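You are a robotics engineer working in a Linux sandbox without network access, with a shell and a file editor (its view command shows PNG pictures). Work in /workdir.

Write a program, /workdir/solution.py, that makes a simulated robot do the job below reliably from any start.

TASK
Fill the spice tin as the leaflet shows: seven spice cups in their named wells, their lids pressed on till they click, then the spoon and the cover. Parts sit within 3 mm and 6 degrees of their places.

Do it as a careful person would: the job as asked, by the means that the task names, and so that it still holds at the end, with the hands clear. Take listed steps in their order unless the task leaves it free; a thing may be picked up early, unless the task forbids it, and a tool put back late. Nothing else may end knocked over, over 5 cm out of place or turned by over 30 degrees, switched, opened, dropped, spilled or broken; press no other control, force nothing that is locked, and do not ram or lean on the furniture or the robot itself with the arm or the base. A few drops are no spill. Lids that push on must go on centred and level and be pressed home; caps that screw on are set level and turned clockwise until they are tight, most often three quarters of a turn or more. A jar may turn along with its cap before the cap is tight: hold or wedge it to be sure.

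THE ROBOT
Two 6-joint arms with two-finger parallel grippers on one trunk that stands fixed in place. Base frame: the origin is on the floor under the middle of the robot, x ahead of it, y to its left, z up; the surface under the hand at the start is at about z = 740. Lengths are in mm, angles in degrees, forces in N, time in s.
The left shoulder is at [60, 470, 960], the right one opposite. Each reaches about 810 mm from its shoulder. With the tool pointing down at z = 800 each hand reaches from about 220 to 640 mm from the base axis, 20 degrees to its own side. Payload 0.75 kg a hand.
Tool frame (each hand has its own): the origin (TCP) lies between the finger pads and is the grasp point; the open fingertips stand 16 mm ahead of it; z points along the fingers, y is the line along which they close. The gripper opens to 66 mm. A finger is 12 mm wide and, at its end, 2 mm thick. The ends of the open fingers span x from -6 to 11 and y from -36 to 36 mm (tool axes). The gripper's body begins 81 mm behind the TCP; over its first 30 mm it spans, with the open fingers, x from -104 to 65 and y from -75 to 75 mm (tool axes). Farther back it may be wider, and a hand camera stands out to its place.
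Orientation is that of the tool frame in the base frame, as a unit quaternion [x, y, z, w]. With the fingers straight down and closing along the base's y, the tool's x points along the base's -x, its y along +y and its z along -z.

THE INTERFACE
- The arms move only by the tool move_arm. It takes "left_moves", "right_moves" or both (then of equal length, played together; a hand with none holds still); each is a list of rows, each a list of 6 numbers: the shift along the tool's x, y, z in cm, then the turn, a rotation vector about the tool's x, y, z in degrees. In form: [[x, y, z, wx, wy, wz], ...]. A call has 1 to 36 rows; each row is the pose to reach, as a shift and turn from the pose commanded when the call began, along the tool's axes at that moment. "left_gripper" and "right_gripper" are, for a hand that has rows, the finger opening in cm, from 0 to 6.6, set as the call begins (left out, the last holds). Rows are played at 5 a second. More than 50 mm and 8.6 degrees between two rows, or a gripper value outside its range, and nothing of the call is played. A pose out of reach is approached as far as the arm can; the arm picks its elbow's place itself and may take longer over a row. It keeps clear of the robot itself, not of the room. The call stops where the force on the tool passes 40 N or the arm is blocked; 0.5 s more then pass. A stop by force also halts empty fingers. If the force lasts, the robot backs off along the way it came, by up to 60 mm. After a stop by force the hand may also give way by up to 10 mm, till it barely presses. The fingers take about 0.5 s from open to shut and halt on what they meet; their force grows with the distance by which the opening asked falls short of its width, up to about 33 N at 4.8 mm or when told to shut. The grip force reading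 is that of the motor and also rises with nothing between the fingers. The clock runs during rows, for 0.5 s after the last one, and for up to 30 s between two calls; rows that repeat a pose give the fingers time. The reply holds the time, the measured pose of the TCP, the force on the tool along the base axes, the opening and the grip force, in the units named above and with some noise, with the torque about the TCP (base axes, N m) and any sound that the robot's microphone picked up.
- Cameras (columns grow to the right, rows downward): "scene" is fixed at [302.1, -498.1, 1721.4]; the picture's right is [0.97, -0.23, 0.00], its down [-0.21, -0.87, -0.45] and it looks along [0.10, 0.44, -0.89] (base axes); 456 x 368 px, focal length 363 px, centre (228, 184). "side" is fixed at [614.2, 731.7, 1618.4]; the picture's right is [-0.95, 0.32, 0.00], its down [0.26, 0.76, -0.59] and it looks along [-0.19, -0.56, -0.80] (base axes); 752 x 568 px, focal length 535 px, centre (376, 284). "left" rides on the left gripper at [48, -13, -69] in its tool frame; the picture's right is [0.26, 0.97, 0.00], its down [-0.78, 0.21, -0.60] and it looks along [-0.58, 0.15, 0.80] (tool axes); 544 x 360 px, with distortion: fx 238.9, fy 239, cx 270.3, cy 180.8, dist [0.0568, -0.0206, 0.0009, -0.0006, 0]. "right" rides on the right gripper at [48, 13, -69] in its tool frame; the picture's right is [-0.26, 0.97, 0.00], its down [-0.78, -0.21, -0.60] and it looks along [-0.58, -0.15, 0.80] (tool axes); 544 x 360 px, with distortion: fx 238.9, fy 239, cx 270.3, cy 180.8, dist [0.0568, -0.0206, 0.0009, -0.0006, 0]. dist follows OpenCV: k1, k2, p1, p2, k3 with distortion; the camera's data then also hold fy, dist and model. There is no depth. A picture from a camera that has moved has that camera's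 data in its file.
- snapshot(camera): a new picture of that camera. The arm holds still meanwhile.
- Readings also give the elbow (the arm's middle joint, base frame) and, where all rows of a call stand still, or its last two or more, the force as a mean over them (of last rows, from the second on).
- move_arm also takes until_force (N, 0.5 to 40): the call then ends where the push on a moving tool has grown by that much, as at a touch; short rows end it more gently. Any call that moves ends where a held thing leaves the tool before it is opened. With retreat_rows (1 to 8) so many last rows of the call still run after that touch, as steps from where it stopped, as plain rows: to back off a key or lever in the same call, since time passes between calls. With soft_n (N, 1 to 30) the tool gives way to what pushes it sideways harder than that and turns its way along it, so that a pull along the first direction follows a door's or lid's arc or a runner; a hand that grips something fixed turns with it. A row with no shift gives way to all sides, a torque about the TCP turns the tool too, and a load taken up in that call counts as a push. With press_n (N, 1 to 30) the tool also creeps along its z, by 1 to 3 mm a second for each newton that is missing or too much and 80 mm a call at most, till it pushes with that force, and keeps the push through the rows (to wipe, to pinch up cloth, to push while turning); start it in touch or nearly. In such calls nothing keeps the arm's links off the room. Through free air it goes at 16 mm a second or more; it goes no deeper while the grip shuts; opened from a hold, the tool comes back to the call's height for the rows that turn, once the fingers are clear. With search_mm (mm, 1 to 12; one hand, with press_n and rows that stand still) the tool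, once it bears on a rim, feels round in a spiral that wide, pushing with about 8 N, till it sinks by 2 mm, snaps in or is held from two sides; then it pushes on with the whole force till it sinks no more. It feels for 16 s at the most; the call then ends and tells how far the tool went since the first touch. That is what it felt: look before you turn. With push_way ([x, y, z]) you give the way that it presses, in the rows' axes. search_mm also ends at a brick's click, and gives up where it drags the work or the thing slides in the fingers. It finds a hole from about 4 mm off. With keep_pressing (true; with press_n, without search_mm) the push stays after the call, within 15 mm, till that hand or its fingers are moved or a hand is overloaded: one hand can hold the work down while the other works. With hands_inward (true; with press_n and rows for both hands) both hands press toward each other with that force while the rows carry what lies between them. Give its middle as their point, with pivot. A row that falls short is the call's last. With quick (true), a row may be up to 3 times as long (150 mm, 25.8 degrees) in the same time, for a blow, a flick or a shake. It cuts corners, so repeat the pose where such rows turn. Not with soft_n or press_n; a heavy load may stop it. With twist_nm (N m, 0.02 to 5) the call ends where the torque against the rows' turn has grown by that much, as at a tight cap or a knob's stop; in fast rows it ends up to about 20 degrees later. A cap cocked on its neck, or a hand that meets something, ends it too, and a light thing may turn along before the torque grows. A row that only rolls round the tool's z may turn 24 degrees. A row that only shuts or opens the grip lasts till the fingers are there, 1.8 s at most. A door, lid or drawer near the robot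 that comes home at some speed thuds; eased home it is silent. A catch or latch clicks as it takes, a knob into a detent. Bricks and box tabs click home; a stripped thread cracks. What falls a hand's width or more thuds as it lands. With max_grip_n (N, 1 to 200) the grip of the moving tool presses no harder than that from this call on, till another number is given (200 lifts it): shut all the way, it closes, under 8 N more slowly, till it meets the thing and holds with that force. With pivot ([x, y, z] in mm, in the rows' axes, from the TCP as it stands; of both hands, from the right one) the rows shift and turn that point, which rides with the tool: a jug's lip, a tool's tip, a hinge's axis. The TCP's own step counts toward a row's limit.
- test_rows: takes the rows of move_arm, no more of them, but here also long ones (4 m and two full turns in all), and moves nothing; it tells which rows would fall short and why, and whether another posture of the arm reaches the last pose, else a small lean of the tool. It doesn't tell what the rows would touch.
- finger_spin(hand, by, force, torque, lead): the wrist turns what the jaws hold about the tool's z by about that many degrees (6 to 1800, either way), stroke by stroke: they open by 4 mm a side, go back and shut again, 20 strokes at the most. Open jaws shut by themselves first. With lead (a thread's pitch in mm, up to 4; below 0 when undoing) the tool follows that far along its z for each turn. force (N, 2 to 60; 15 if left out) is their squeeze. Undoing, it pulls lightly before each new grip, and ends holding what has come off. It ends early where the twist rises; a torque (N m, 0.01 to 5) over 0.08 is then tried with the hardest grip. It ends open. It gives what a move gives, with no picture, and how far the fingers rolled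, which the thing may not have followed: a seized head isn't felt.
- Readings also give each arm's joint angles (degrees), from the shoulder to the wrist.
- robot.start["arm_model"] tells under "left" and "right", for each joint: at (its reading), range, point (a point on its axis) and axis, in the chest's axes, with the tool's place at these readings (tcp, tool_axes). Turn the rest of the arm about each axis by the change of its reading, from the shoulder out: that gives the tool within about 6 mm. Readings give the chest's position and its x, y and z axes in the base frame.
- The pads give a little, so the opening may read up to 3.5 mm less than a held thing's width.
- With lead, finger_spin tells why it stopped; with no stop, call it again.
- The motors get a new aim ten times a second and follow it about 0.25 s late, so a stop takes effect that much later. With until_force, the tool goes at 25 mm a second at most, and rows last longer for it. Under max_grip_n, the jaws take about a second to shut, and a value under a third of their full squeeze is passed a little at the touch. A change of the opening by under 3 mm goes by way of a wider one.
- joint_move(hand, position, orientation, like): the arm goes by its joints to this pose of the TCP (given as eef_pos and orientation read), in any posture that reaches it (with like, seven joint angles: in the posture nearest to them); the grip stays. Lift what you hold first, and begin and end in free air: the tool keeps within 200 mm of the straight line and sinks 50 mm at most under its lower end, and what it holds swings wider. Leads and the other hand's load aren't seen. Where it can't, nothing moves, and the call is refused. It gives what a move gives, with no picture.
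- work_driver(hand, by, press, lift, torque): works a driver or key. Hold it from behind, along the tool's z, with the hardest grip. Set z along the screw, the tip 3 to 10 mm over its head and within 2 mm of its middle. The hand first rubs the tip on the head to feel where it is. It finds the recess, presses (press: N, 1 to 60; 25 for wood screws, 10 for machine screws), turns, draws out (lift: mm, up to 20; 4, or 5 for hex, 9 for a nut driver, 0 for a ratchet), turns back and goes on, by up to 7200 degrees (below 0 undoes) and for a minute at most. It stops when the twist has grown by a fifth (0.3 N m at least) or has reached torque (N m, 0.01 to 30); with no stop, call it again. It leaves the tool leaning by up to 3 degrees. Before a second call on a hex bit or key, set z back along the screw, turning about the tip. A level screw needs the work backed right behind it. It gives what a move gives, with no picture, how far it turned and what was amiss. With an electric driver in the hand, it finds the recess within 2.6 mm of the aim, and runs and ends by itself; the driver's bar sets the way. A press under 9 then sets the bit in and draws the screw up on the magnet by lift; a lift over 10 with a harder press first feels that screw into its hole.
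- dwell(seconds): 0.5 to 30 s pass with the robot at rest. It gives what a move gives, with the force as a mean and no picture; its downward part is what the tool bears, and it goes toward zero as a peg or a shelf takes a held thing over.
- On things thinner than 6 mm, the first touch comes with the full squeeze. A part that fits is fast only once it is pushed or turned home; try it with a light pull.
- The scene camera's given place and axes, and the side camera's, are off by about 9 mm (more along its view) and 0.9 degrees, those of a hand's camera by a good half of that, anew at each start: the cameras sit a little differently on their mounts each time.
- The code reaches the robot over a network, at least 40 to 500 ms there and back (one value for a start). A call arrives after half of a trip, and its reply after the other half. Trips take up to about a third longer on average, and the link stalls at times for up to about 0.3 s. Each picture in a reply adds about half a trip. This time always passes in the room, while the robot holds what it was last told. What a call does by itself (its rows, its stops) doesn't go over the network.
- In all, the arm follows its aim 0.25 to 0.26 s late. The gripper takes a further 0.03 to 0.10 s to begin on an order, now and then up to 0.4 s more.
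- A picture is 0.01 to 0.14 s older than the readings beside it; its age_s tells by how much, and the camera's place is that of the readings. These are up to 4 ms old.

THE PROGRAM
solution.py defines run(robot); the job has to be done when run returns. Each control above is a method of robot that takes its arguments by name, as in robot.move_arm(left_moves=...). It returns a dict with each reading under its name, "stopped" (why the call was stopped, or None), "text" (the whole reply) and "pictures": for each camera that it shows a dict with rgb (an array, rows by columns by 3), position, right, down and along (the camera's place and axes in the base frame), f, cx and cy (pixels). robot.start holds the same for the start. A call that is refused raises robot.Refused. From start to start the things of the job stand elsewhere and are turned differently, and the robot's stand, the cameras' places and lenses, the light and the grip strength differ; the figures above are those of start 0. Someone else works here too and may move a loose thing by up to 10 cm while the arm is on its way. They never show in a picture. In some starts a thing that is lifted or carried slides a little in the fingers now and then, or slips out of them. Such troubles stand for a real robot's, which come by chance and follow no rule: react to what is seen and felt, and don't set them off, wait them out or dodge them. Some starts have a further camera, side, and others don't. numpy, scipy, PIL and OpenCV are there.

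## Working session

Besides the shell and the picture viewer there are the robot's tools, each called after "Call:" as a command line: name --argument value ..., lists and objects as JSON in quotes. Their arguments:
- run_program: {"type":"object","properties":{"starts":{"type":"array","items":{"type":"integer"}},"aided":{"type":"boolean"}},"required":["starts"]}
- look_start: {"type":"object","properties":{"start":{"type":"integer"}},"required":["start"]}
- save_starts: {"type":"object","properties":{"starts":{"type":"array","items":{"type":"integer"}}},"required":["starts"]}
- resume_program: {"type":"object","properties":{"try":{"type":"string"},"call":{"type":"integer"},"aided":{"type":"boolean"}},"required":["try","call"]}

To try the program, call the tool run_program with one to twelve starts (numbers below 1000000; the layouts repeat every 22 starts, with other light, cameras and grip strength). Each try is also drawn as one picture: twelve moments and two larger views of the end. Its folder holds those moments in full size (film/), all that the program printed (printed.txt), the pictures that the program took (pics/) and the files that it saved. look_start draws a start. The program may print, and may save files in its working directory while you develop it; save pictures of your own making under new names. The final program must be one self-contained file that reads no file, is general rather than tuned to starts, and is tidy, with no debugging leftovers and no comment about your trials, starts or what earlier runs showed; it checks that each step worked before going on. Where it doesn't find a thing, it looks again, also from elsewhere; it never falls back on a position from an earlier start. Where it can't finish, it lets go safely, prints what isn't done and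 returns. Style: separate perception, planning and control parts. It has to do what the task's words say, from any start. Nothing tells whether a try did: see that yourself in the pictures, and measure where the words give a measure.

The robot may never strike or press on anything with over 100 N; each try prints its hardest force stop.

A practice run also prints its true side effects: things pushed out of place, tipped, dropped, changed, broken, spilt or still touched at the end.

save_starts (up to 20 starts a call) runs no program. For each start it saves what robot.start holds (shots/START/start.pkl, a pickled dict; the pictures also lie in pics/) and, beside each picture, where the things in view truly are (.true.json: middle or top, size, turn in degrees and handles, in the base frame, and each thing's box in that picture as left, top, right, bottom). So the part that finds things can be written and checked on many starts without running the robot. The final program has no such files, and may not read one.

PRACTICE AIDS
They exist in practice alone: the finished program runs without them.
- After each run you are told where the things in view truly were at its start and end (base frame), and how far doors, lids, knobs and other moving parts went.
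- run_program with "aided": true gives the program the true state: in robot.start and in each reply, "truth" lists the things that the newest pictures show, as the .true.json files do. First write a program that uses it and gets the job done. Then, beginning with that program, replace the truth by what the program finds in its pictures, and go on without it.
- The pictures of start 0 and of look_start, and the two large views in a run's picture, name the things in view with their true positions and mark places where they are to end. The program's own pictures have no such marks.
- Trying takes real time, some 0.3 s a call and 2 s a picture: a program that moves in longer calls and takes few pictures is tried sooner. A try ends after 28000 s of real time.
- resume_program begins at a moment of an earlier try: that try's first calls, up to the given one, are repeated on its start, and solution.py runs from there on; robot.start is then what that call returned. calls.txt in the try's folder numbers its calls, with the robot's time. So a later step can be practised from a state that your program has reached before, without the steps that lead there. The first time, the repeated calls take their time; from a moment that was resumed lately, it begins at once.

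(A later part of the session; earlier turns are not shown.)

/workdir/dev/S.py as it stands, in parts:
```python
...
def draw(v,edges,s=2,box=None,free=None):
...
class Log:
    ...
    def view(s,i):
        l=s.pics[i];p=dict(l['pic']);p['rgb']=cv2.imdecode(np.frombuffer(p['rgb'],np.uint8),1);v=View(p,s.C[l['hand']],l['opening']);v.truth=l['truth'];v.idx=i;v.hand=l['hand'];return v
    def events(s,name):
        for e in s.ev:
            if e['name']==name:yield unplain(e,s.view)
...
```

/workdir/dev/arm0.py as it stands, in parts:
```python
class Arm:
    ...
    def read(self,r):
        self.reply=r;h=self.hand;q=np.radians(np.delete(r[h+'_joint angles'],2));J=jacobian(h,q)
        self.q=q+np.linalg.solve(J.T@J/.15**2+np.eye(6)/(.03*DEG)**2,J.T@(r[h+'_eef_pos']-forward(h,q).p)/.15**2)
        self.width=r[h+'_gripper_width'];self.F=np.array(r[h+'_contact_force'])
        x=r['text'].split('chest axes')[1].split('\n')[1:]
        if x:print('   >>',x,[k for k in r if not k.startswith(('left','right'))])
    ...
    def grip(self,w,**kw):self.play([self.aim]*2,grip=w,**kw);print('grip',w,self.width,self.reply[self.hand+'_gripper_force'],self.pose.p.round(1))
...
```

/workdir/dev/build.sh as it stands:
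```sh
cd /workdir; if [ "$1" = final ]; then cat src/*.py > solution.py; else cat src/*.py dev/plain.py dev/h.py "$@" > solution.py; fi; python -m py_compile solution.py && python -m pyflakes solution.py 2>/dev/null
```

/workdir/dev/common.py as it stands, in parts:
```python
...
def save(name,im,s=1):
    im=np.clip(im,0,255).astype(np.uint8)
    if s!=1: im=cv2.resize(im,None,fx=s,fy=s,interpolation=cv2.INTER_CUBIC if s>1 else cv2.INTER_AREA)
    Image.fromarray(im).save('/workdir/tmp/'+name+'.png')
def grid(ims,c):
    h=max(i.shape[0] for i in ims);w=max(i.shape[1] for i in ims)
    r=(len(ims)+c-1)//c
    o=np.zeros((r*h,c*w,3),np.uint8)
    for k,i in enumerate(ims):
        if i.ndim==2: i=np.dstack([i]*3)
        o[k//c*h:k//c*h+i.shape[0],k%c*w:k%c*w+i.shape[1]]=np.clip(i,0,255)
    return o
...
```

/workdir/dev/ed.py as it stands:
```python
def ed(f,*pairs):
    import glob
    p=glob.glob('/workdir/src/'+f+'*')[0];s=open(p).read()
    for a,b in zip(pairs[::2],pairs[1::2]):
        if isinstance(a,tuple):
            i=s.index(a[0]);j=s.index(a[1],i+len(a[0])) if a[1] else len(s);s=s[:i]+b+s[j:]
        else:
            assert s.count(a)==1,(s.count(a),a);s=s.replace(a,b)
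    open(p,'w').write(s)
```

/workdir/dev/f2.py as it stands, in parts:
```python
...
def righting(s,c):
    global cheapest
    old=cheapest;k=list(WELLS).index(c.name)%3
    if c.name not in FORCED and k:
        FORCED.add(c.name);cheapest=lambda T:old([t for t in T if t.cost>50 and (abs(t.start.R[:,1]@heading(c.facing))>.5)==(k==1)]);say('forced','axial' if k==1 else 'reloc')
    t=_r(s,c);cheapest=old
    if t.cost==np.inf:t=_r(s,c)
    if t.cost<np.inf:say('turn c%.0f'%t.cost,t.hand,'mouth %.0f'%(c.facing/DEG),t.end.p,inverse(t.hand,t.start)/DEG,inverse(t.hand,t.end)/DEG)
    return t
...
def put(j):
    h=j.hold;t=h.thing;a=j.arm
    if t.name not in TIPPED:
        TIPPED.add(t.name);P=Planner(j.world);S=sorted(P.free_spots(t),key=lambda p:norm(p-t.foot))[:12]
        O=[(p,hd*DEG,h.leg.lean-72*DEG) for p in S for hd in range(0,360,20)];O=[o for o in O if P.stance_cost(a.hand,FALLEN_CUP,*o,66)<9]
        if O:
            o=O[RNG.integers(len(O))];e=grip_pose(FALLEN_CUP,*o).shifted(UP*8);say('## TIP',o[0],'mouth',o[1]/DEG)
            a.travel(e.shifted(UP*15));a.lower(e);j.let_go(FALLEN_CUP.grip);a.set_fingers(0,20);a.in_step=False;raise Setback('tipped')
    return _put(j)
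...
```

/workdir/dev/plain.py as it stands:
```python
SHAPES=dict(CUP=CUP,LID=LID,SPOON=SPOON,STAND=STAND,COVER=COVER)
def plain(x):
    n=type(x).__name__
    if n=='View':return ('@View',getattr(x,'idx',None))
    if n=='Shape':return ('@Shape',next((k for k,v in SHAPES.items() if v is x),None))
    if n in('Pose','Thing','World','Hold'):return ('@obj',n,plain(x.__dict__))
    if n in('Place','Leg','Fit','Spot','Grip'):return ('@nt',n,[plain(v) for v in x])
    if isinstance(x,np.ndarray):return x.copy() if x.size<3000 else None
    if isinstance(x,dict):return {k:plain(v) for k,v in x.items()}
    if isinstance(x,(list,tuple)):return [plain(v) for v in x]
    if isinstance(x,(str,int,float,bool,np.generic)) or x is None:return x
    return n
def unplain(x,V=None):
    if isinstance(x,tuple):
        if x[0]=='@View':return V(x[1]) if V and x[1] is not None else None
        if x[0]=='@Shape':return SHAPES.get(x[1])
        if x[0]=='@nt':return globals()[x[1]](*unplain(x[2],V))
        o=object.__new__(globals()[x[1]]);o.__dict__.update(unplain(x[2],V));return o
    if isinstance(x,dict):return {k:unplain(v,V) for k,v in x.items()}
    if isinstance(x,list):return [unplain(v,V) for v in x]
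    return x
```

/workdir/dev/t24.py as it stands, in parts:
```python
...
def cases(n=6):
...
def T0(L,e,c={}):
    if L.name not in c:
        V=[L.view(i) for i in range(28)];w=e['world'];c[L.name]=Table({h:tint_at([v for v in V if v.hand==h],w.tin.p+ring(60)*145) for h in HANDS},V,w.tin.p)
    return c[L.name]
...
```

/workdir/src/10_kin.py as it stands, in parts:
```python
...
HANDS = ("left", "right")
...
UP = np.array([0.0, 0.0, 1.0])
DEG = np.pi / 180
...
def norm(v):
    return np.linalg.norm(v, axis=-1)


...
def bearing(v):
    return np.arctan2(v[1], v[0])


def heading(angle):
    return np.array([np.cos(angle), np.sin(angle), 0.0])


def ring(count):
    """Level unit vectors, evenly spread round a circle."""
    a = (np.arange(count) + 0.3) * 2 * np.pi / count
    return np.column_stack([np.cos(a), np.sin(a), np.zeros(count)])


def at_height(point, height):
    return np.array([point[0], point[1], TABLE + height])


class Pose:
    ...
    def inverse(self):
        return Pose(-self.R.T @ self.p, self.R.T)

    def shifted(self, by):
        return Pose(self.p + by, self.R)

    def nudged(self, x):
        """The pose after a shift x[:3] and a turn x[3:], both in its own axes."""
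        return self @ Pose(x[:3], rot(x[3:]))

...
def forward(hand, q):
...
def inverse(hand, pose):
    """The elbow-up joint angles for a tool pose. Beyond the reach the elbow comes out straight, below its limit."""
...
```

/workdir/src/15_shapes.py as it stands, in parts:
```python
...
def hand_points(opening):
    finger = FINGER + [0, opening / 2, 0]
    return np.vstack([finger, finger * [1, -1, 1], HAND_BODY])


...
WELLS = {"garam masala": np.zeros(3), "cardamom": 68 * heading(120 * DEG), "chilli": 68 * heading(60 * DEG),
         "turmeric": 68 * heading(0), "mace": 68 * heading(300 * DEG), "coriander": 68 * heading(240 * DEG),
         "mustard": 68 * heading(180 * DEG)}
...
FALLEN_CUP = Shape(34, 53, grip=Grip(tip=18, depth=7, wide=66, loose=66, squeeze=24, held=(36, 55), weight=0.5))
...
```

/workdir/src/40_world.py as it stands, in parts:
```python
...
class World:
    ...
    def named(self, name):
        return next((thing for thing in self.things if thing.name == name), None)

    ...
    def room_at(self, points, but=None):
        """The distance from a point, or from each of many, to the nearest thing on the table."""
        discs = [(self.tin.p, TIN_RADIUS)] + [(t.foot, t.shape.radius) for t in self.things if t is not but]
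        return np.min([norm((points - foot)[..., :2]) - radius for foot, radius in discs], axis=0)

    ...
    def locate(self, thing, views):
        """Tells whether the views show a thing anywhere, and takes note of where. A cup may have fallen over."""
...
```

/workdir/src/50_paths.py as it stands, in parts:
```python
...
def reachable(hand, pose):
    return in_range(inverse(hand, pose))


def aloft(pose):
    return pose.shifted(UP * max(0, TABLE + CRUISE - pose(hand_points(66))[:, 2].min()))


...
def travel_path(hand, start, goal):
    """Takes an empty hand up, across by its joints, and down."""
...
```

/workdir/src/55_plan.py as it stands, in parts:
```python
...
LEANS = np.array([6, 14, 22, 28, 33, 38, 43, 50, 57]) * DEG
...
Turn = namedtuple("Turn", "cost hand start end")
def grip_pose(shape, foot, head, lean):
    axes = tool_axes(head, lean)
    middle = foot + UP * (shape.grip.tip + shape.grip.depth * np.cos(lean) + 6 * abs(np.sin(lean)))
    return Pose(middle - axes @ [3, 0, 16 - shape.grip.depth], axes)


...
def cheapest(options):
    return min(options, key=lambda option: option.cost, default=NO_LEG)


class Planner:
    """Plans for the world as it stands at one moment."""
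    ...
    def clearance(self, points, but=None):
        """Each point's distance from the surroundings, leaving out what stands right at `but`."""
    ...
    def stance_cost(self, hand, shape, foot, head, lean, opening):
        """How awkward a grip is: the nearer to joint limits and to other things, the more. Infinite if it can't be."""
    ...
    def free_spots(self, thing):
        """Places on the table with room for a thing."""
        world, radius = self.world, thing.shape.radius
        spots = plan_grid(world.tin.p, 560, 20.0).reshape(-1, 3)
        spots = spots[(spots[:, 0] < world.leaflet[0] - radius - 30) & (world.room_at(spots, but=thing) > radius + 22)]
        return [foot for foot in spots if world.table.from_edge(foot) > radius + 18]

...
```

Call:
run_program --starts '[1,13,16,19]' --aided true

```text
start 1: the program ran to its end; ended at 1610 s after 704 calls; force stops 0; side effects: none; picture: runs/023_start1/film.png
truly, at the start (base frame, mm): spice tin middle [557.0, 55.0, 760.0], turned -97.0 degrees; garam masala cup middle [373.0, 478.0, 761.0], turned -61.0 degrees; turmeric cup middle [670.0, 425.0, 761.0], turned -24.0 degrees; chilli cup middle [365.0, 173.0, 761.0], turned -69.0 degrees; cardamom cup middle [525.0, 531.0, 761.0], turned -149.0 degrees; mustard cup middle [464.0, 345.0, 761.0], turned 127.0 degrees; coriander cup middle [417.0, 259.0, 761.0], turned 108.0 degrees; mace cup middle [464.0, 441.0, 761.0], turned -119.0 degrees; spice spoon middle [437.0, -117.0, 774.0], turned -95.0 degrees; tin cover middle [603.0, -228.0, 787.0], turned -90.0 degrees; cup lid middle [336.0, 346.0, 751.0], turned -112.0 degrees; cup lid middle [360.0, 44.0, 751.0], turned -13.0 degrees; cup lid middle [353.0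, -57.0, 751.0], turned -41.0 degrees; cup lid middle [438.0, -231.0, 751.0], turned -169.0 degrees; cup lid middle [481.0, -411.0, 751.0], turned 117.0 degrees; cup lid middle [358.0, -290.0, 751.0], turned 2.0 degrees
truly, at the end (base frame, mm): spice tin middle [557.0, 55.0, 760.0], turned -97.0 degrees; garam masala cup middle [557.0, 54.0, 765.0], turned -57.0 degrees; turmeric cup middle [549.0, -14.0, 765.0], turned -36.0 degrees; chilli cup middle [611.0, 13.0, 765.0], turned -38.0 degrees; cardamom cup middle [620.0, 81.0, 765.0], turned 167.0 degrees; mustard cup middle [566.0, 121.0, 765.0], turned 125.0 degrees; coriander cup middle [502.0, 95.0, 765.0], turned -96.0 degrees; mace cup middle [494.0, 27.0, 765.0], turned 56.0 degrees; spice spoon middle [437.0, -117.0, 774.0], turned -95.0 degrees; tin cover middle [603.0, -228.0, 787.0], turned -90.0 degrees; cup lid middle [336.0, 346.0, 751.0], turned -112.0 degrees; cup lid middle [360.0, 44.0, 751.0], turned -13.0 degrees; cup lid middle [353.0, -57.0, 751.0], turned -41.0 degrees; cup lid middle [438.0, -231.0, 751.0], turned -169.0 degrees; cup lid middle [481.0, -411.0, 751.0], turned 117.0 degrees; cup lid middle [358.0, -290.0, 751.0], turned 2.0 degrees
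Setback: tipped.
Setback: tipped.
Setback: tipped.
Setback: tipped.
Setback: tipped.
Setback: tipped.
Setback: tipped.
Giving up: test over.
The tin is filled and covered.

start 13: the program ran to its end; ended at 1843 s after 894 calls; force stops 0; side effects: none; picture: runs/023_start13/film.png
truly, at the start (base frame, mm): spice tin middle [468.0, 90.0, 760.0], turned -88.0 degrees; garam masala cup middle [514.0, 273.0, 761.0], turned -44.0 degrees; turmeric cup middle [380.0, 600.0, 761.0], turned -73.0 degrees; chilli cup middle [289.0, 246.0, 761.0], turned 131.0 degrees; cardamom cup middle [523.0, 477.0, 761.0], turned 119.0 degrees; mustard cup middle [263.0, 490.0, 761.0], turned 57.0 degrees; coriander cup middle [388.0, 472.0, 761.0], turned -138.0 degrees; mace cup middle [330.0, 357.0, 761.0], turned 52.0 degrees; spice spoon middle [353.0, -72.0, 774.0], turned -92.0 degrees; tin cover middle [472.0, -241.0, 787.0], turned -83.0 degrees; cup lid middle [239.0, 352.0, 751.0], turned -133.0 degrees; cup lid middle [252.0, -249.0, 751.0], turned 51.0 degrees; cup lid middle [265.0, -4.0, 751.0], turned -63.0 degrees; cup lid middle [291.0, 143.0, 751.0], turned 147.0 degrees; cup lid middle [307.0, -433.0, 751.0], turned 175.0 degrees; cup lid middle [269.0, -120.0, 751.0], turned -65.0 degrees
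truly, at the end (base frame, mm): spice tin middle [469.0, 87.0, 760.0], turned -88.0 degrees; garam masala cup middle [470.0, 86.0, 765.0], turned 64.0 degrees; turmeric cup middle [471.0, 18.0, 765.0], turned -130.0 degrees; chilli cup middle [529.0, 56.0, 765.0], turned 152.0 degrees; cardamom cup middle [528.0, 122.0, 765.0], turned 58.0 degrees; mustard cup middle [467.0, 155.0, 765.0], turned -55.0 degrees; coriander cup middle [410.0, 119.0, 765.0], turned -113.0 degrees; mace cup middle [387.0, 369.0, 766.0], turned -122.0 degrees; spice spoon middle [353.0, -72.0, 774.0], turned -92.0 degrees; tin cover middle [472.0, -241.0, 787.0], turned -83.0 degrees; cup lid middle [239.0, 352.0, 751.0], turned -133.0 degrees; cup lid middle [252.0, -249.0, 751.0], turned 51.0 degrees; cup lid middle [265.0, -4.0, 751.0], turned -63.0 degrees; cup lid middle [291.0, 143.0, 751.0], turned 147.0 degrees; cup lid middle [307.0, -433.0, 751.0], turned 175.0 degrees; cup lid middle [269.0, -120.0, 751.0], turned -65.0 degrees
Setback: tipped.
Setback: tipped.
Setback: tipped.
Setback: the turmeric cup is not where it was.
Setback: tipped.
Setback: tipped.
the mace cup is not to be found
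Setback: tipped.
Setback: tipped.
Giving up: test over.
The tin is filled and covered.

start 16: the program ran to its end; ended at 1497 s after 784 calls; force stops 0; side effects: none; picture: runs/023_start16/film.png
truly, at the start (base frame, mm): spice tin middle [504.0, 7.0, 760.0], turned -87.0 degrees; garam masala cup middle [381.0, 485.0, 761.0], turned 153.0 degrees; turmeric cup middle [576.0, 192.0, 761.0], turned 165.0 degrees; chilli cup middle [348.0, 403.0, 761.0], turned -8.0 degrees; cardamom cup middle [682.0, 356.0, 761.0], turned 168.0 degrees; mustard cup middle [508.0, 376.0, 761.0], turned -179.0 degrees; coriander cup middle [587.0, 436.0, 761.0], turned 5.0 degrees; mace cup middle [342.0, 261.0, 761.0], turned -5.0 degrees; spice spoon middle [432.0, -155.0, 774.0], turned -80.0 degrees; tin cover middle [500.0, -310.0, 787.0], turned -90.0 degrees; cup lid middle [326.0, 107.0, 751.0], turned -97.0 degrees; cup lid middle [294.0, 24.0, 751.0], turned 179.0 degrees; cup lid middle [299.0, -102.0, 751.0], turned 75.0 degrees; cup lid middle [292.0, -182.0, 751.0], turned -86.0 degrees; cup lid middle [296.0, -281.0, 751.0], turned 122.0 degrees; cup lid middle [298.0, -397.0, 751.0], turned -125.0 degrees
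truly, at the end (base frame, mm): spice tin middle [504.0, 8.0, 760.0], turned -87.0 degrees; garam masala cup middle [504.0, 9.0, 765.0], turned -12.0 degrees; turmeric cup middle [508.0, -61.0, 765.0], turned -79.0 degrees; chilli cup middle [565.0, -24.0, 765.0], turned -26.0 degrees; cardamom cup middle [560.0, 45.0, 765.0], turned 127.0 degrees; mustard cup middle [501.0, 76.0, 765.0], turned -12.0 degrees; coriander cup middle [444.0, 38.0, 765.0], turned -45.0 degrees; mace cup middle [447.0, -30.0, 765.0], turned -156.0 degrees; spice spoon middle [432.0, -155.0, 774.0], turned -80.0 degrees; tin cover middle [500.0, -310.0, 787.0], turned -90.0 degrees; cup lid middle [326.0, 107.0, 751.0], turned -97.0 degrees; cup lid middle [294.0, 24.0, 751.0], turned 179.0 degrees; cup lid middle [299.0, -102.0, 751.0], turned 75.0 degrees; cup lid middle [292.0, -182.0, 751.0], turned -86.0 degrees; cup lid middle [296.0, -281.0, 751.0], turned 122.0 degrees; cup lid middle [298.0, -397.0, 751.0], turned -125.0 degrees
Setback: tipped.
Setback: tipped.
Setback: tipped.
Setback: tipped.
Setback: tipped.
Setback: tipped.
Setback: the mustard cup is not where it was.
Setback: tipped.
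Giving up: test over.
The tin is filled and covered.

start 19: the program ran to its end; ended at 1432 s after 731 calls; force stops 0; side effects: none; picture: runs/023_start19/film.png
truly, at the start (base frame, mm): spice tin middle [470.0, -9.0, 760.0], turned -87.0 degrees; garam masala cup middle [595.0, 171.0, 761.0], turned 17.0 degrees; turmeric cup middle [516.0, 415.0, 761.0], turned 31.0 degrees; chilli cup middle [291.0, 300.0, 761.0], turned -68.0 degrees; cardamom cup middle [417.0, 340.0, 761.0], turned 169.0 degrees; mustard cup middle [321.0, 462.0, 761.0], turned -9.0 degrees; coriander cup middle [645.0, 297.0, 761.0], turned 134.0 degrees; mace cup middle [504.0, 182.0, 761.0], turned -28.0 degrees; spice spoon middle [338.0, -170.0, 774.0], turned -90.0 degrees; tin cover middle [480.0, -322.0, 787.0], turned -95.0 degrees; cup lid middle [325.0, 168.0, 751.0], turned -87.0 degrees; cup lid middle [255.0, -195.0, 751.0], turned -53.0 degrees; cup lid middle [262.0, -70.0, 751.0], turned 3.0 degrees; cup lid middle [235.0, -284.0, 751.0], turned 143.0 degrees; cup lid middle [248.0, -459.0, 751.0], turned -173.0 degrees; cup lid middle [266.0, -374.0, 751.0], turned -88.0 degrees
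truly, at the end (base frame, mm): spice tin middle [473.0, -10.0, 760.0], turned -86.0 degrees; garam masala cup middle [473.0, -11.0, 765.0], turned 7.0 degrees; turmeric cup middle [478.0, -79.0, 765.0], turned -126.0 degrees; chilli cup middle [535.0, -39.0, 765.0], turned -47.0 degrees; cardamom cup middle [529.0, 27.0, 765.0], turned -177.0 degrees; mustard cup middle [468.0, 56.0, 765.0], turned -5.0 degrees; coriander cup middle [412.0, 19.0, 765.0], turned 100.0 degrees; mace cup middle [416.0, -48.0, 765.0], turned -7.0 degrees; spice spoon middle [338.0, -170.0, 774.0], turned -90.0 degrees; tin cover middle [480.0, -322.0, 787.0], turned -95.0 degrees; cup lid middle [325.0, 168.0, 751.0], turned -87.0 degrees; cup lid middle [255.0, -195.0, 751.0], turned -53.0 degrees; cup lid middle [262.0, -70.0, 751.0], turned 3.0 degrees; cup lid middle [235.0, -284.0, 751.0], turned 143.0 degrees; cup lid middle [248.0, -459.0, 751.0], turned -173.0 degrees; cup lid middle [266.0, -374.0, 751.0], turned -88.0 degrees
Setback: tipped.
Setback: tipped.
Setback: tipped.
Setback: tipped.
Setback: tipped.
Setback: the move stopped: stopped in row 9 (left hand): the held thing left the tool; the commanded pose is now the measured one.
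Setback: tipped.
Setback: tipped.
Giving up: test over.
The tin is filled and covered.
```

```bash
cd /workdir; for s in 1 13 16 19; do grep -E "TIP|turn c|!!|forced" runs/023_start$s/trace.txt | awk '{ if ($3=="##") printf "\n"; else if ($3=="turn"||$3=="forced") printf "%s ",$4; else printf "[%s] ",$4 }' | cut -c1-100 | tr '\n' '|'; echo; done; awk '/BRING mace/,/BRING cori/' runs/023_start13/trace.txt | grep -A60 TIP | grep -E "look|spot|turn|FIND|lower|set_fingers 0" | cut -c1-130 | head -22; cd dev; python - <<'E'
from t24 import *
import S
SC=[];_bp=S.best_placing
def bp(*a):r=_bp(*a);SC.append(r);return r
S.best_placing=bp
L=Log('023_start13');e=[e for e in L.events('find_again') if e['args'][1].name=='mace'][-1]
w=e['world'];w.table=T0(L,e);c=w.named('mace');V=[L.view(e['pic']+k) for k in (1,2,3)]
P=np.array([385,368,766.]);print(w.room_at(P,c),[(t.name,t.foot[:2]) for t in w.things if norm(t.foot-P)<120])
print(w.locate(c,V),SC[-1][0],SC[-1][1].p)
save('a',grid([draw(v,[],s=2,box=(P,90)) for v in V],3))
E
```

```text
|c3 |axial c55 c6 |reloc c60 c7 |c5 |axial c56 c54 c6 |reloc c56 c5 |c2 |
|c4 |axial c56 c5 |reloc c58 c57 c56 c56 c56 c56 c56 c55 c56 c8 [grasp] |c2 |axial c55 c56 [find_again] [stand_up] [bring] |reloc c56 c7 |c5 |
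|c4 |axial c56 c6 |reloc c55 c55 c54 c12 |c5 |axial c54 c54 c54 c5 |reloc c57 c5 [grasp] |c3 |
|c7 |axial c55 c8 |reloc c58 c7 |c4 |axial c58 c6 [put] |reloc c60 c6 |c3 |
1248  608   lower [327.5 333.5 783.2] -> 0.44 [330.3 333.  783.6] F [-5.7  0.5  2.2] w 52.2
1256  613   set_fingers 0 20 -> None [333.3 334.1 870.9] F [-1.5  0.3 -2.5] w 0.0
1260  617    FIND_AGAIN mace[333.3 334.1 740. ]
1268  619     look v123 left [383.3 330.  929.7] w 65.5 mace cup [330.0, 327.0, 767.0] tilt 90
1272  621     look v124 left [333.1 330.2 928.9] w 65.5 mace cup [330.0, 327.0, 767.0] tilt 90
1274  623     look v125 left [383.6 406.2 929.7] w 65.5 coriander cup [388.0, 472.0, 761.0] tilt 0
1274  623     spot_fallen_cup  -> [329.3 326.1 740. ]
1274  623    FIND_AGAIN mace[329.3 326.1 740. ]
1277  625     look v126 left [383.3 405.8 929.5] w 65.5 coriander cup [388.0, 472.0, 761.0] tilt 0
1282  627     look v127 left [283.2 405.3 930.6] w 65.5 mace cup [330.0, 327.0, 767.0] tilt 90
1285  629     look v128 left [383.3 329.4 930.8] w 65.5 mace cup [330.0, 327.0, 767.0] tilt 90
1285  629     spot_fallen_cup  -> [329.3 326.1 740. ]
1285  629    turn c55 left mouth 40 [346.8 395.6 792. ] [ 32.7  26.  113.   -7.2  62.3 -12.8] [  1.8  19.1 126.2  25.9  48.7  41.5
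1303  635    lower [333.2 321.4 792. ] -> -0.90 [332.9 322.1 791.1] F [-1.4  1.5  2.3] w 65.5
1306  637    set_fingers 0 24 -> None [333.4 322.1 790.9] F [-0.8  0.7  0.1] w 40.5
1316  640    lower [346.8 395.6 792. ] -> 0.45 [347.1 395.4 792.4] F [ 0.9 -0.8  2.8] w 40.5
1321  644    FIND_AGAIN mace[346.8 395.6 740. ]
1323  646     look v129 left [383.9 405.7 929.8] w 65.9 mace cup [347.0, 388.0, 767.0] tilt 90
1327  648     look v130 left [332.9 405.8 929.5] w 65.9 mace cup [347.0, 388.0, 767.0] tilt 90
1330  650     look v131 left [433.4 481.6 930.4] w 65.9 coriander cup [388.0, 472.0, 761.0] tilt 0
1330  650     spot_fallen_cup  -> [346.8 389.6 740. ]
1330  650    turn c56 left mouth 150 [388.  367.6 774.3] [ 17.8  23.5 120.7  -3.8  49.6  -9.3] [ 19.2  28.4 110.9  -3.8  54.4 -10.
57.252294560982136 [('black salt', array([411.39, 288.52])), ('coriander', array([388.87, 470.64])), ('mace', array([387.96, 367.6 ]))]
False 20.447405 [385.96 369.6  740.  ]
```

View /workdir/tmp/a.png

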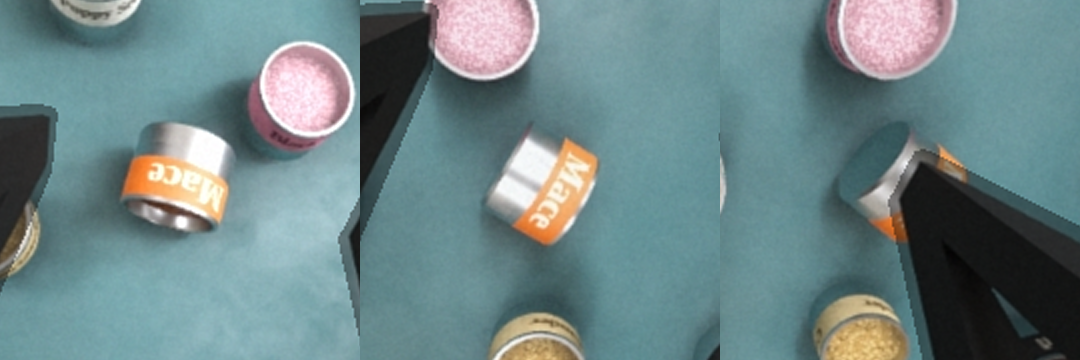

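```bash
cd /workdir/dev; python - <<'E'
from ed import ed
ed('35','match > 21','match > 17')
ed('55',('    def righting','    def onward'),'''    def righting(self, cup):
        """The best way to tip a fallen cup back until it settles on its foot, or else to lay it handy for that.

        The fingers shut on its sides, or a quarter turn from that on the top of its ends, by which it can't be tipped.
        """
        def cost_of(hand, *stance):
            return self.stance_cost(hand, FALLEN_CUP, *stance, FALLEN_CUP.grip.wide)

        spots = sorted(self.free_spots(cup), key=lambda p: norm(p - cup.foot) - 4 * min(self.world.room_at(p, cup), 80))
        turns = []
        for hand, quarter, lean in itertools.product(HANDS, range(4), np.r_[LEANS, -LEANS]):
            across, rise, tips = quarter * 90 * DEG, UP * 18 * (quarter % 2), {0, (70, 0, -70, 0)[quarter] * DEG}
            start = cup.foot + rise, cup.facing + across, lean
            if cost_of(hand, *start) == np.inf:
                continue
            for foot, tip, mouth in itertools.product(spots[:60:8], tips, np.arange(0, 360, 30) * DEG):
                end = foot + rise, mouth + across, lean + tip
                later = 0 if tip else 50 + cost_of(hand, foot, mouth + np.pi, 33 * DEG)
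                turns.append(Turn(cost_of(hand, *start) + cost_of(hand, *end) + later + norm(foot - cup.foot) / 50,
                                  hand, grip_pose(FALLEN_CUP, *start), grip_pose(FALLEN_CUP, *end)))
        return cheapest(turns)

''')
E
cat > t26.py <<'E'
from t24 import *
C=Counter();T=[];G=[]
for w,cup,m,hit in cases(2):
    cup.facing=m;n=0
    for n in range(1,5):
        t=time.time();P=Planner(w);r=P.righting(cup);T.append(time.time()-t)
        if r.cost==np.inf:n=-n;break
        load=r.start.inverse()(cup.foot+UP*26.5+34*np.vstack([ring(8),UP,-UP]))
        path=[forward(r.hand,q) for q in travel_path(r.hand,aloft(r.start),aloft(r.end))]
        G.append(min(P.clearance(p(np.vstack([hand_points(53),load])),but=cup.foot).min() for p in path))
        M=r.end@r.start.inverse();a=M.R@heading(cup.facing)
        if a[2]>.9:break
        cup.foot,cup.facing=at_height(M(cup.foot+UP*26.5),0)+[3,-4,0],bearing(a)+.05
    C[n]+=1
print(sorted(C.items()),max(T),np.sort(G)[:12])
E
python t26.py
```

```text
[(-1, 4), (1, 56), (2, 33)] 3.275954008102417 [-2.96 -0.65 11.92 22.16 22.75 23.37 24.62 26.35 26.63 26.66 26.67 26.68]
```

```bash
cd /workdir; python - <<'E'
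s=open('dev/f2.py').read().replace("k=list(WELLS).index(c.name)%3","k=0").replace("h.leg.lean-72*DEG","h.leg.lean-60*DEG").replace("e=grip_pose(FALLEN_CUP,*o).shifted(UP*8);","e=grip_pose(FALLEN_CUP,*o).shifted(UP*35);e2=e.nudged(np.array([0,0,0,RNG.choice([-.15,.15]),0,0]));e=e2 if reachable(a.hand,e2) and reachable(a.hand,aloft(e2)) else e;")
open('dev/f3.py','w').write(s)
E
sh dev/build.sh final; python dev/lint.py; sh dev/build.sh dev/f3.py
```

```text
unused []
undefined ['setback', 'trouble']
1874 lines
```

Call:
run_program --starts '[3,14,20,21]' --aided true

```text
start 3: the program ran to its end; ended at 1255 s after 617 calls; force stops 0; side effects: none; picture: runs/024_start3/film.png
truly, at the start (base frame, mm): spice tin middle [432.0, 56.0, 760.0], turned -96.0 degrees; garam masala cup middle [411.0, 367.0, 761.0], turned 149.0 degrees; turmeric cup middle [525.0, 517.0, 761.0], turned -149.0 degrees; chilli cup middle [285.0, 265.0, 761.0], turned 150.0 degrees; cardamom cup middle [239.0, 384.0, 761.0], turned 103.0 degrees; mustard cup middle [323.0, 394.0, 761.0], turned 22.0 degrees; coriander cup middle [517.0, 402.0, 761.0], turned -82.0 degrees; mace cup middle [403.0, 501.0, 761.0], turned 156.0 degrees; spice spoon middle [335.0, -152.0, 774.0], turned -90.0 degrees; tin cover middle [485.0, -269.0, 787.0], turned -93.0 degrees; cup lid middle [249.0, 141.0, 751.0], turned -30.0 degrees; cup lid middle [251.0, 49.0, 751.0], turned -68.0 degrees; cup lid middle [242.0, -51.0, 751.0], turned -86.0 degrees; cup lid middle [263.0, -146.0, 751.0], turned -88.0 degrees; cup lid middle [259.0, -268.0, 751.0], turned 157.0 degrees; cup lid middle [246.0, -423.0, 751.0], turned 5.0 degrees
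truly, at the end (base frame, mm): spice tin middle [432.0, 56.0, 760.0], turned -96.0 degrees; garam masala cup middle [432.0, 55.0, 765.0], turned 178.0 degrees; turmeric cup middle [424.0, -12.0, 765.0], turned 142.0 degrees; chilli cup middle [488.0, 15.0, 765.0], turned 51.0 degrees; cardamom cup middle [494.0, 83.0, 765.0], turned -151.0 degrees; mustard cup middle [438.0, 123.0, 765.0], turned -132.0 degrees; coriander cup middle [377.0, 95.0, 765.0], turned -103.0 degrees; mace cup middle [371.0, 27.0, 765.0], turned 29.0 degrees; spice spoon middle [335.0, -152.0, 774.0], turned -90.0 degrees; tin cover middle [485.0, -269.0, 787.0], turned -93.0 degrees; cup lid middle [249.0, 141.0, 751.0], turned -30.0 degrees; cup lid middle [251.0, 49.0, 751.0], turned -68.0 degrees; cup lid middle [242.0, -51.0, 751.0], turned -86.0 degrees; cup lid middle [263.0, -146.0, 751.0], turned -88.0 degrees; cup lid middle [259.0, -268.0, 751.0], turned 157.0 degrees; cup lid middle [246.0, -423.0, 751.0], turned 5.0 degrees
Setback: tipped.
Setback: tipped.
Setback: tipped.
Setback: tipped.
Setback: tipped.
Setback: the mace cup is not where it was.
Setback: tipped.
Setback: tipped.
Giving up: test over.
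The tin is filled and covered.

start 14: the program ran to its end; ended at 1378 s after 621 calls; force stops 0; side effects: none; picture: runs/024_start14/film.png
truly, at the start (base frame, mm): spice tin middle [543.0, 9.0, 760.0], turned -87.0 degrees; garam masala cup middle [370.0, 115.0, 761.0], turned 84.0 degrees; turmeric cup middle [467.0, 493.0, 761.0], turned -174.0 degrees; chilli cup middle [416.0, 217.0, 761.0], turned 79.0 degrees; cardamom cup middle [456.0, 333.0, 761.0], turned -92.0 degrees; mustard cup middle [351.0, 343.0, 761.0], turned -85.0 degrees; coriander cup middle [578.0, 366.0, 761.0], turned 113.0 degrees; mace cup middle [551.0, 479.0, 761.0], turned 39.0 degrees; spice spoon middle [427.0, -192.0, 774.0], turned -86.0 degrees; tin cover middle [585.0, -317.0, 787.0], turned -90.0 degrees; cup lid middle [335.0, 227.0, 751.0], turned -173.0 degrees; cup lid middle [378.0, 15.0, 751.0], turned -89.0 degrees; cup lid middle [346.0, -91.0, 751.0], turned -70.0 degrees; cup lid middle [347.0, -170.0, 751.0], turned -92.0 degrees; cup lid middle [413.0, -272.0, 751.0], turned 167.0 degrees; cup lid middle [327.0, -456.0, 751.0], turned -144.0 degrees
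truly, at the end (base frame, mm): spice tin middle [543.0, 10.0, 760.0], turned -87.0 degrees; garam masala cup middle [543.0, 10.0, 765.0], turned -95.0 degrees; turmeric cup middle [545.0, -58.0, 765.0], turned -37.0 degrees; chilli cup middle [604.0, -21.0, 765.0], turned 118.0 degrees; cardamom cup middle [600.0, 46.0, 765.0], turned -21.0 degrees; mustard cup middle [539.0, 79.0, 765.0], turned 77.0 degrees; coriander cup middle [483.0, 40.0, 765.0], turned 136.0 degrees; mace cup middle [485.0, -27.0, 765.0], turned -165.0 degrees; spice spoon middle [427.0, -192.0, 774.0], turned -86.0 degrees; tin cover middle [585.0, -317.0, 787.0], turned -90.0 degrees; cup lid middle [335.0, 227.0, 751.0], turned -173.0 degrees; cup lid middle [378.0, 15.0, 751.0], turned -89.0 degrees; cup lid middle [346.0, -91.0, 751.0], turned -70.0 degrees; cup lid middle [347.0, -170.0, 751.0], turned -92.0 degrees; cup lid middle [413.0, -272.0, 751.0], turned 167.0 degrees; cup lid middle [327.0, -456.0, 751.0], turned -144.0 degrees
Setback: tipped.
Setback: tipped.
Setback: tipped.
Setback: tipped.
Setback: tipped.
Setback: tipped.
Setback: tipped.
Giving up: test over.
The tin is filled and covered.

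start 20: the program ran to its end; ended at 943 s after 515 calls; force stops 0; side effects: none; picture: runs/024_start20/film.png
truly, at the start (base frame, mm): spice tin middle [486.0, -2.0, 760.0], turned -86.0 degrees; garam masala cup middle [447.0, 262.0, 761.0], turned 93.0 degrees; turmeric cup middle [543.0, 458.0, 761.0], turned -164.0 degrees; chilli cup middle [304.0, 107.0, 761.0], turned 130.0 degrees; cardamom cup middle [642.0, 304.0, 761.0], turned 171.0 degrees; mustard cup middle [472.0, 365.0, 761.0], turned 163.0 degrees; coriander cup middle [557.0, 371.0, 761.0], turned -160.0 degrees; mace cup middle [378.0, 393.0, 761.0], turned 179.0 degrees; spice spoon middle [374.0, -206.0, 774.0], turned -108.0 degrees; tin cover middle [533.0, -277.0, 787.0], turned -92.0 degrees; cup lid middle [303.0, 5.0, 751.0], turned -176.0 degrees; cup lid middle [306.0, 294.0, 751.0], turned -112.0 degrees; cup lid middle [303.0, -97.0, 751.0], turned -7.0 degrees; cup lid middle [295.0, -186.0, 751.0], turned 163.0 degrees; cup lid middle [299.0, -277.0, 751.0], turned -77.0 degrees; cup lid middle [360.0, -374.0, 751.0], turned 159.0 degrees
truly, at the end (base frame, mm): spice tin middle [487.0, -2.0, 760.0], turned -86.0 degrees; garam masala cup middle [488.0, -2.0, 765.0], turned -85.0 degrees; turmeric cup middle [493.0, -70.0, 765.0], turned 127.0 degrees; chilli cup middle [549.0, -31.0, 765.0], turned -73.0 degrees; cardamom cup middle [542.0, 37.0, 765.0], turned -54.0 degrees; mustard cup middle [482.0, 65.0, 765.0], turned 149.0 degrees; coriander cup middle [426.0, 27.0, 765.0], turned -70.0 degrees; mace cup middle [432.0, -41.0, 765.0], turned -79.0 degrees; spice spoon middle [374.0, -206.0, 774.0], turned -108.0 degrees; tin cover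 middle [533.0, -277.0, 787.0], turned -92.0 degrees; cup lid middle [303.0, 5.0, 751.0], turned -176.0 degrees; cup lid middle [304.0, 291.0, 751.0], turned -109.0 degrees; cup lid middle [303.0, -97.0, 751.0], turned -7.0 degrees; cup lid middle [295.0, -186.0, 751.0], turned 163.0 degrees; cup lid middle [299.0, -277.0, 751.0], turned -77.0 degrees; cup lid middle [360.0, -374.0, 751.0], turned 159.0 degrees
Setback: tipped.
Setback: tipped.
Setback: tipped.
Setback: tipped.
Setback: tipped.
Setback: tipped.
Setback: tipped.
Giving up: test over.
The tin is filled and covered.

start 21: the program ran to its end; ended at 1339 s after 663 calls; force stops 0; side effects: none; picture: runs/024_start21/film.png
truly, at the start (base frame, mm): spice tin middle [440.0, 103.0, 760.0], turned -90.0 degrees; garam masala cup middle [553.0, 289.0, 761.0], turned -92.0 degrees; turmeric cup middle [507.0, 569.0, 761.0], turned -59.0 degrees; chilli cup middle [401.0, 406.0, 761.0], turned 126.0 degrees; cardamom cup middle [372.0, 605.0, 761.0], turned 100.0 degrees; mustard cup middle [663.0, 390.0, 761.0], turned 47.0 degrees; coriander cup middle [265.0, 227.0, 761.0], turned 8.0 degrees; mace cup middle [255.0, 357.0, 761.0], turned 174.0 degrees; spice spoon middle [399.0, -54.0, 774.0], turned -99.0 degrees; tin cover middle [491.0, -238.0, 787.0], turned -91.0 degrees; cup lid middle [317.0, 437.0, 751.0], turned -5.0 degrees; cup lid middle [260.0, 86.0, 751.0], turned 139.0 degrees; cup lid middle [253.0, -15.0, 751.0], turned -88.0 degrees; cup lid middle [261.0, -90.0, 751.0], turned -92.0 degrees; cup lid middle [299.0, -192.0, 751.0], turned 165.0 degrees; cup lid middle [462.0, -434.0, 751.0], turned 118.0 degrees
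truly, at the end (base frame, mm): spice tin middle [440.0, 103.0, 760.0], turned -90.0 degrees; garam masala cup middle [439.0, 103.0, 765.0], turned -135.0 degrees; turmeric cup middle [440.0, 34.0, 765.0], turned 151.0 degrees; chilli cup middle [499.0, 69.0, 765.0], turned -167.0 degrees; cardamom cup middle [498.0, 137.0, 765.0], turned -111.0 degrees; mustard cup middle [439.0, 170.0, 765.0], turned -40.0 degrees; coriander cup middle [381.0, 136.0, 765.0], turned -150.0 degrees; mace cup middle [380.0, 69.0, 765.0], turned 176.0 degrees; spice spoon middle [399.0, -54.0, 774.0], turned -99.0 degrees; tin cover middle [491.0, -238.0, 787.0], turned -91.0 degrees; cup lid middle [317.0, 437.0, 751.0], turned -5.0 degrees; cup lid middle [260.0, 86.0, 751.0], turned 139.0 degrees; cup lid middle [253.0, -15.0, 751.0], turned -88.0 degrees; cup lid middle [261.0, -90.0, 751.0], turned -92.0 degrees; cup lid middle [299.0, -192.0, 751.0], turned 165.0 degrees; cup lid middle [462.0, -434.0, 751.0], turned 118.0 degrees
Setback: tipped.
Setback: tipped.
Setback: tipped.
Setback: tipped.
Setback: tipped.
Setback: tipped.
Setback: the move stopped: stopped in row 13 (left hand): the held thing left the tool; the commanded pose is now the measured one.
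Setback: tipped.
Giving up: test over.
The tin is filled and covered.
```

```bash
cd /workdir && sh dev/build.sh final; python dev/lint.py; wc -l solution.py; grep -n -i -E "harness|inject|pickle|open\(|truth|aided|trace" solution.py | head -20; sed -n 1,120p solution.py
```

```text
unused []
undefined ['setback', 'trouble']
1874 lines
1873 solution.py
1024:        v, gain = options.pop(np.argmin([np.trace(np.linalg.inv(known + gain)) for _, gain in options]))
"""Fills the spice tin as its leaflet shows: seven cups, their lids, the spoon, the cover.

Lengths are in mm and angles in radians, unless a name says otherwise. Heights of things are counted from the table.
"""
import copy
import itertools
from collections import namedtuple
from dataclasses import dataclass

import cv2
import numpy as np
from scipy.ndimage import gaussian_filter1d, maximum_filter
from scipy.optimize import least_squares, linear_sum_assignment
from scipy.spatial.transform import Rotation


# ======================================================================================================================
# Geometry and the arm's kinematics
# ======================================================================================================================

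HANDS = ("left", "right")
SIDE = {"left": 1.0, "right": -1.0}
UP = np.array([0.0, 0.0, 1.0])
DEG = np.pi / 180
TABLE = 740.0

UPPER_ARM, UPPER_ARM_BEND, FOREARM, HAND_LENGTH = 305.84, 11.22 * DEG, 300.0, 199.75
JOINT_LOW = np.array([-120, -70, 24, -150, 18, -171]) * DEG
JOINT_HIGH = np.array([120, 68, 168, 150, 122, 171]) * DEG
STIFFNESS = np.array([43.0, 265.0, 227.0, 10.4, 37.0, 10.4]) * 1000      # N mm per radian


def rot_y(a):
    c, s = np.cos(a), np.sin(a)
    return np.array([[c, 0, s], [0, 1, 0], [-s, 0, c]])


def rot_z(a):
    c, s = np.cos(a), np.sin(a)
    return np.array([[c, -s, 0], [s, c, 0], [0, 0, 1]])


def rot(vector):
    return cv2.Rodrigues(np.asarray(vector, float))[0]


def rot_vector(matrix):
    return Rotation.from_matrix(matrix).as_rotvec()


def wrap(angle, period=2 * np.pi):
    return (angle + period / 2) % period - period / 2


def norm(v):
    return np.linalg.norm(v, axis=-1)


def unit(v):
    return v / np.maximum(norm(v), 1e-9)[..., None]


def bearing(v):
    return np.arctan2(v[1], v[0])


def heading(angle):
    return np.array([np.cos(angle), np.sin(angle), 0.0])


def ring(count):
    """Level unit vectors, evenly spread round a circle."""
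    a = (np.arange(count) + 0.3) * 2 * np.pi / count
    return np.column_stack([np.cos(a), np.sin(a), np.zeros(count)])


def at_height(point, height):
    return np.array([point[0], point[1], TABLE + height])


class Pose:
    """A place p with axes R. `a @ b` chains two poses, and `a(points)` carries points out of a's frame."""

    def __init__(self, p=(0, 0, 0), R=np.eye(3)):
        self.p, self.R = np.asarray(p, float), R

    def __matmul__(self, other):
        return Pose(self.p + self.R @ other.p, self.R @ other.R)

    def __call__(self, points):
        return np.asarray(points, float) @ self.R.T + self.p

    def inverse(self):
        return Pose(-self.R.T @ self.p, self.R.T)

    def shifted(self, by):
        return Pose(self.p + by, self.R)

    def nudged(self, x):
        """The pose after a shift x[:3] and a turn x[3:], both in its own axes."""
        return self @ Pose(x[:3], rot(x[3:]))

    def step_to(self, other):
        """The nudge that leads to the other pose."""
        return np.r_[self.R.T @ (other.p - self.p), rot_vector(self.R.T @ other.R)]


def levelled(pose):
    return Pose(at_height(pose.p, 0), rot_z(bearing(pose.R[:, 0])))


def tilt_of(pose):
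    return np.arccos(min(pose.R[2, 2], 1))


def shoulder(hand):
    return np.array([60.0, 470.0 * SIDE[hand], 960.0])


def tool_axes(head, lean):
```

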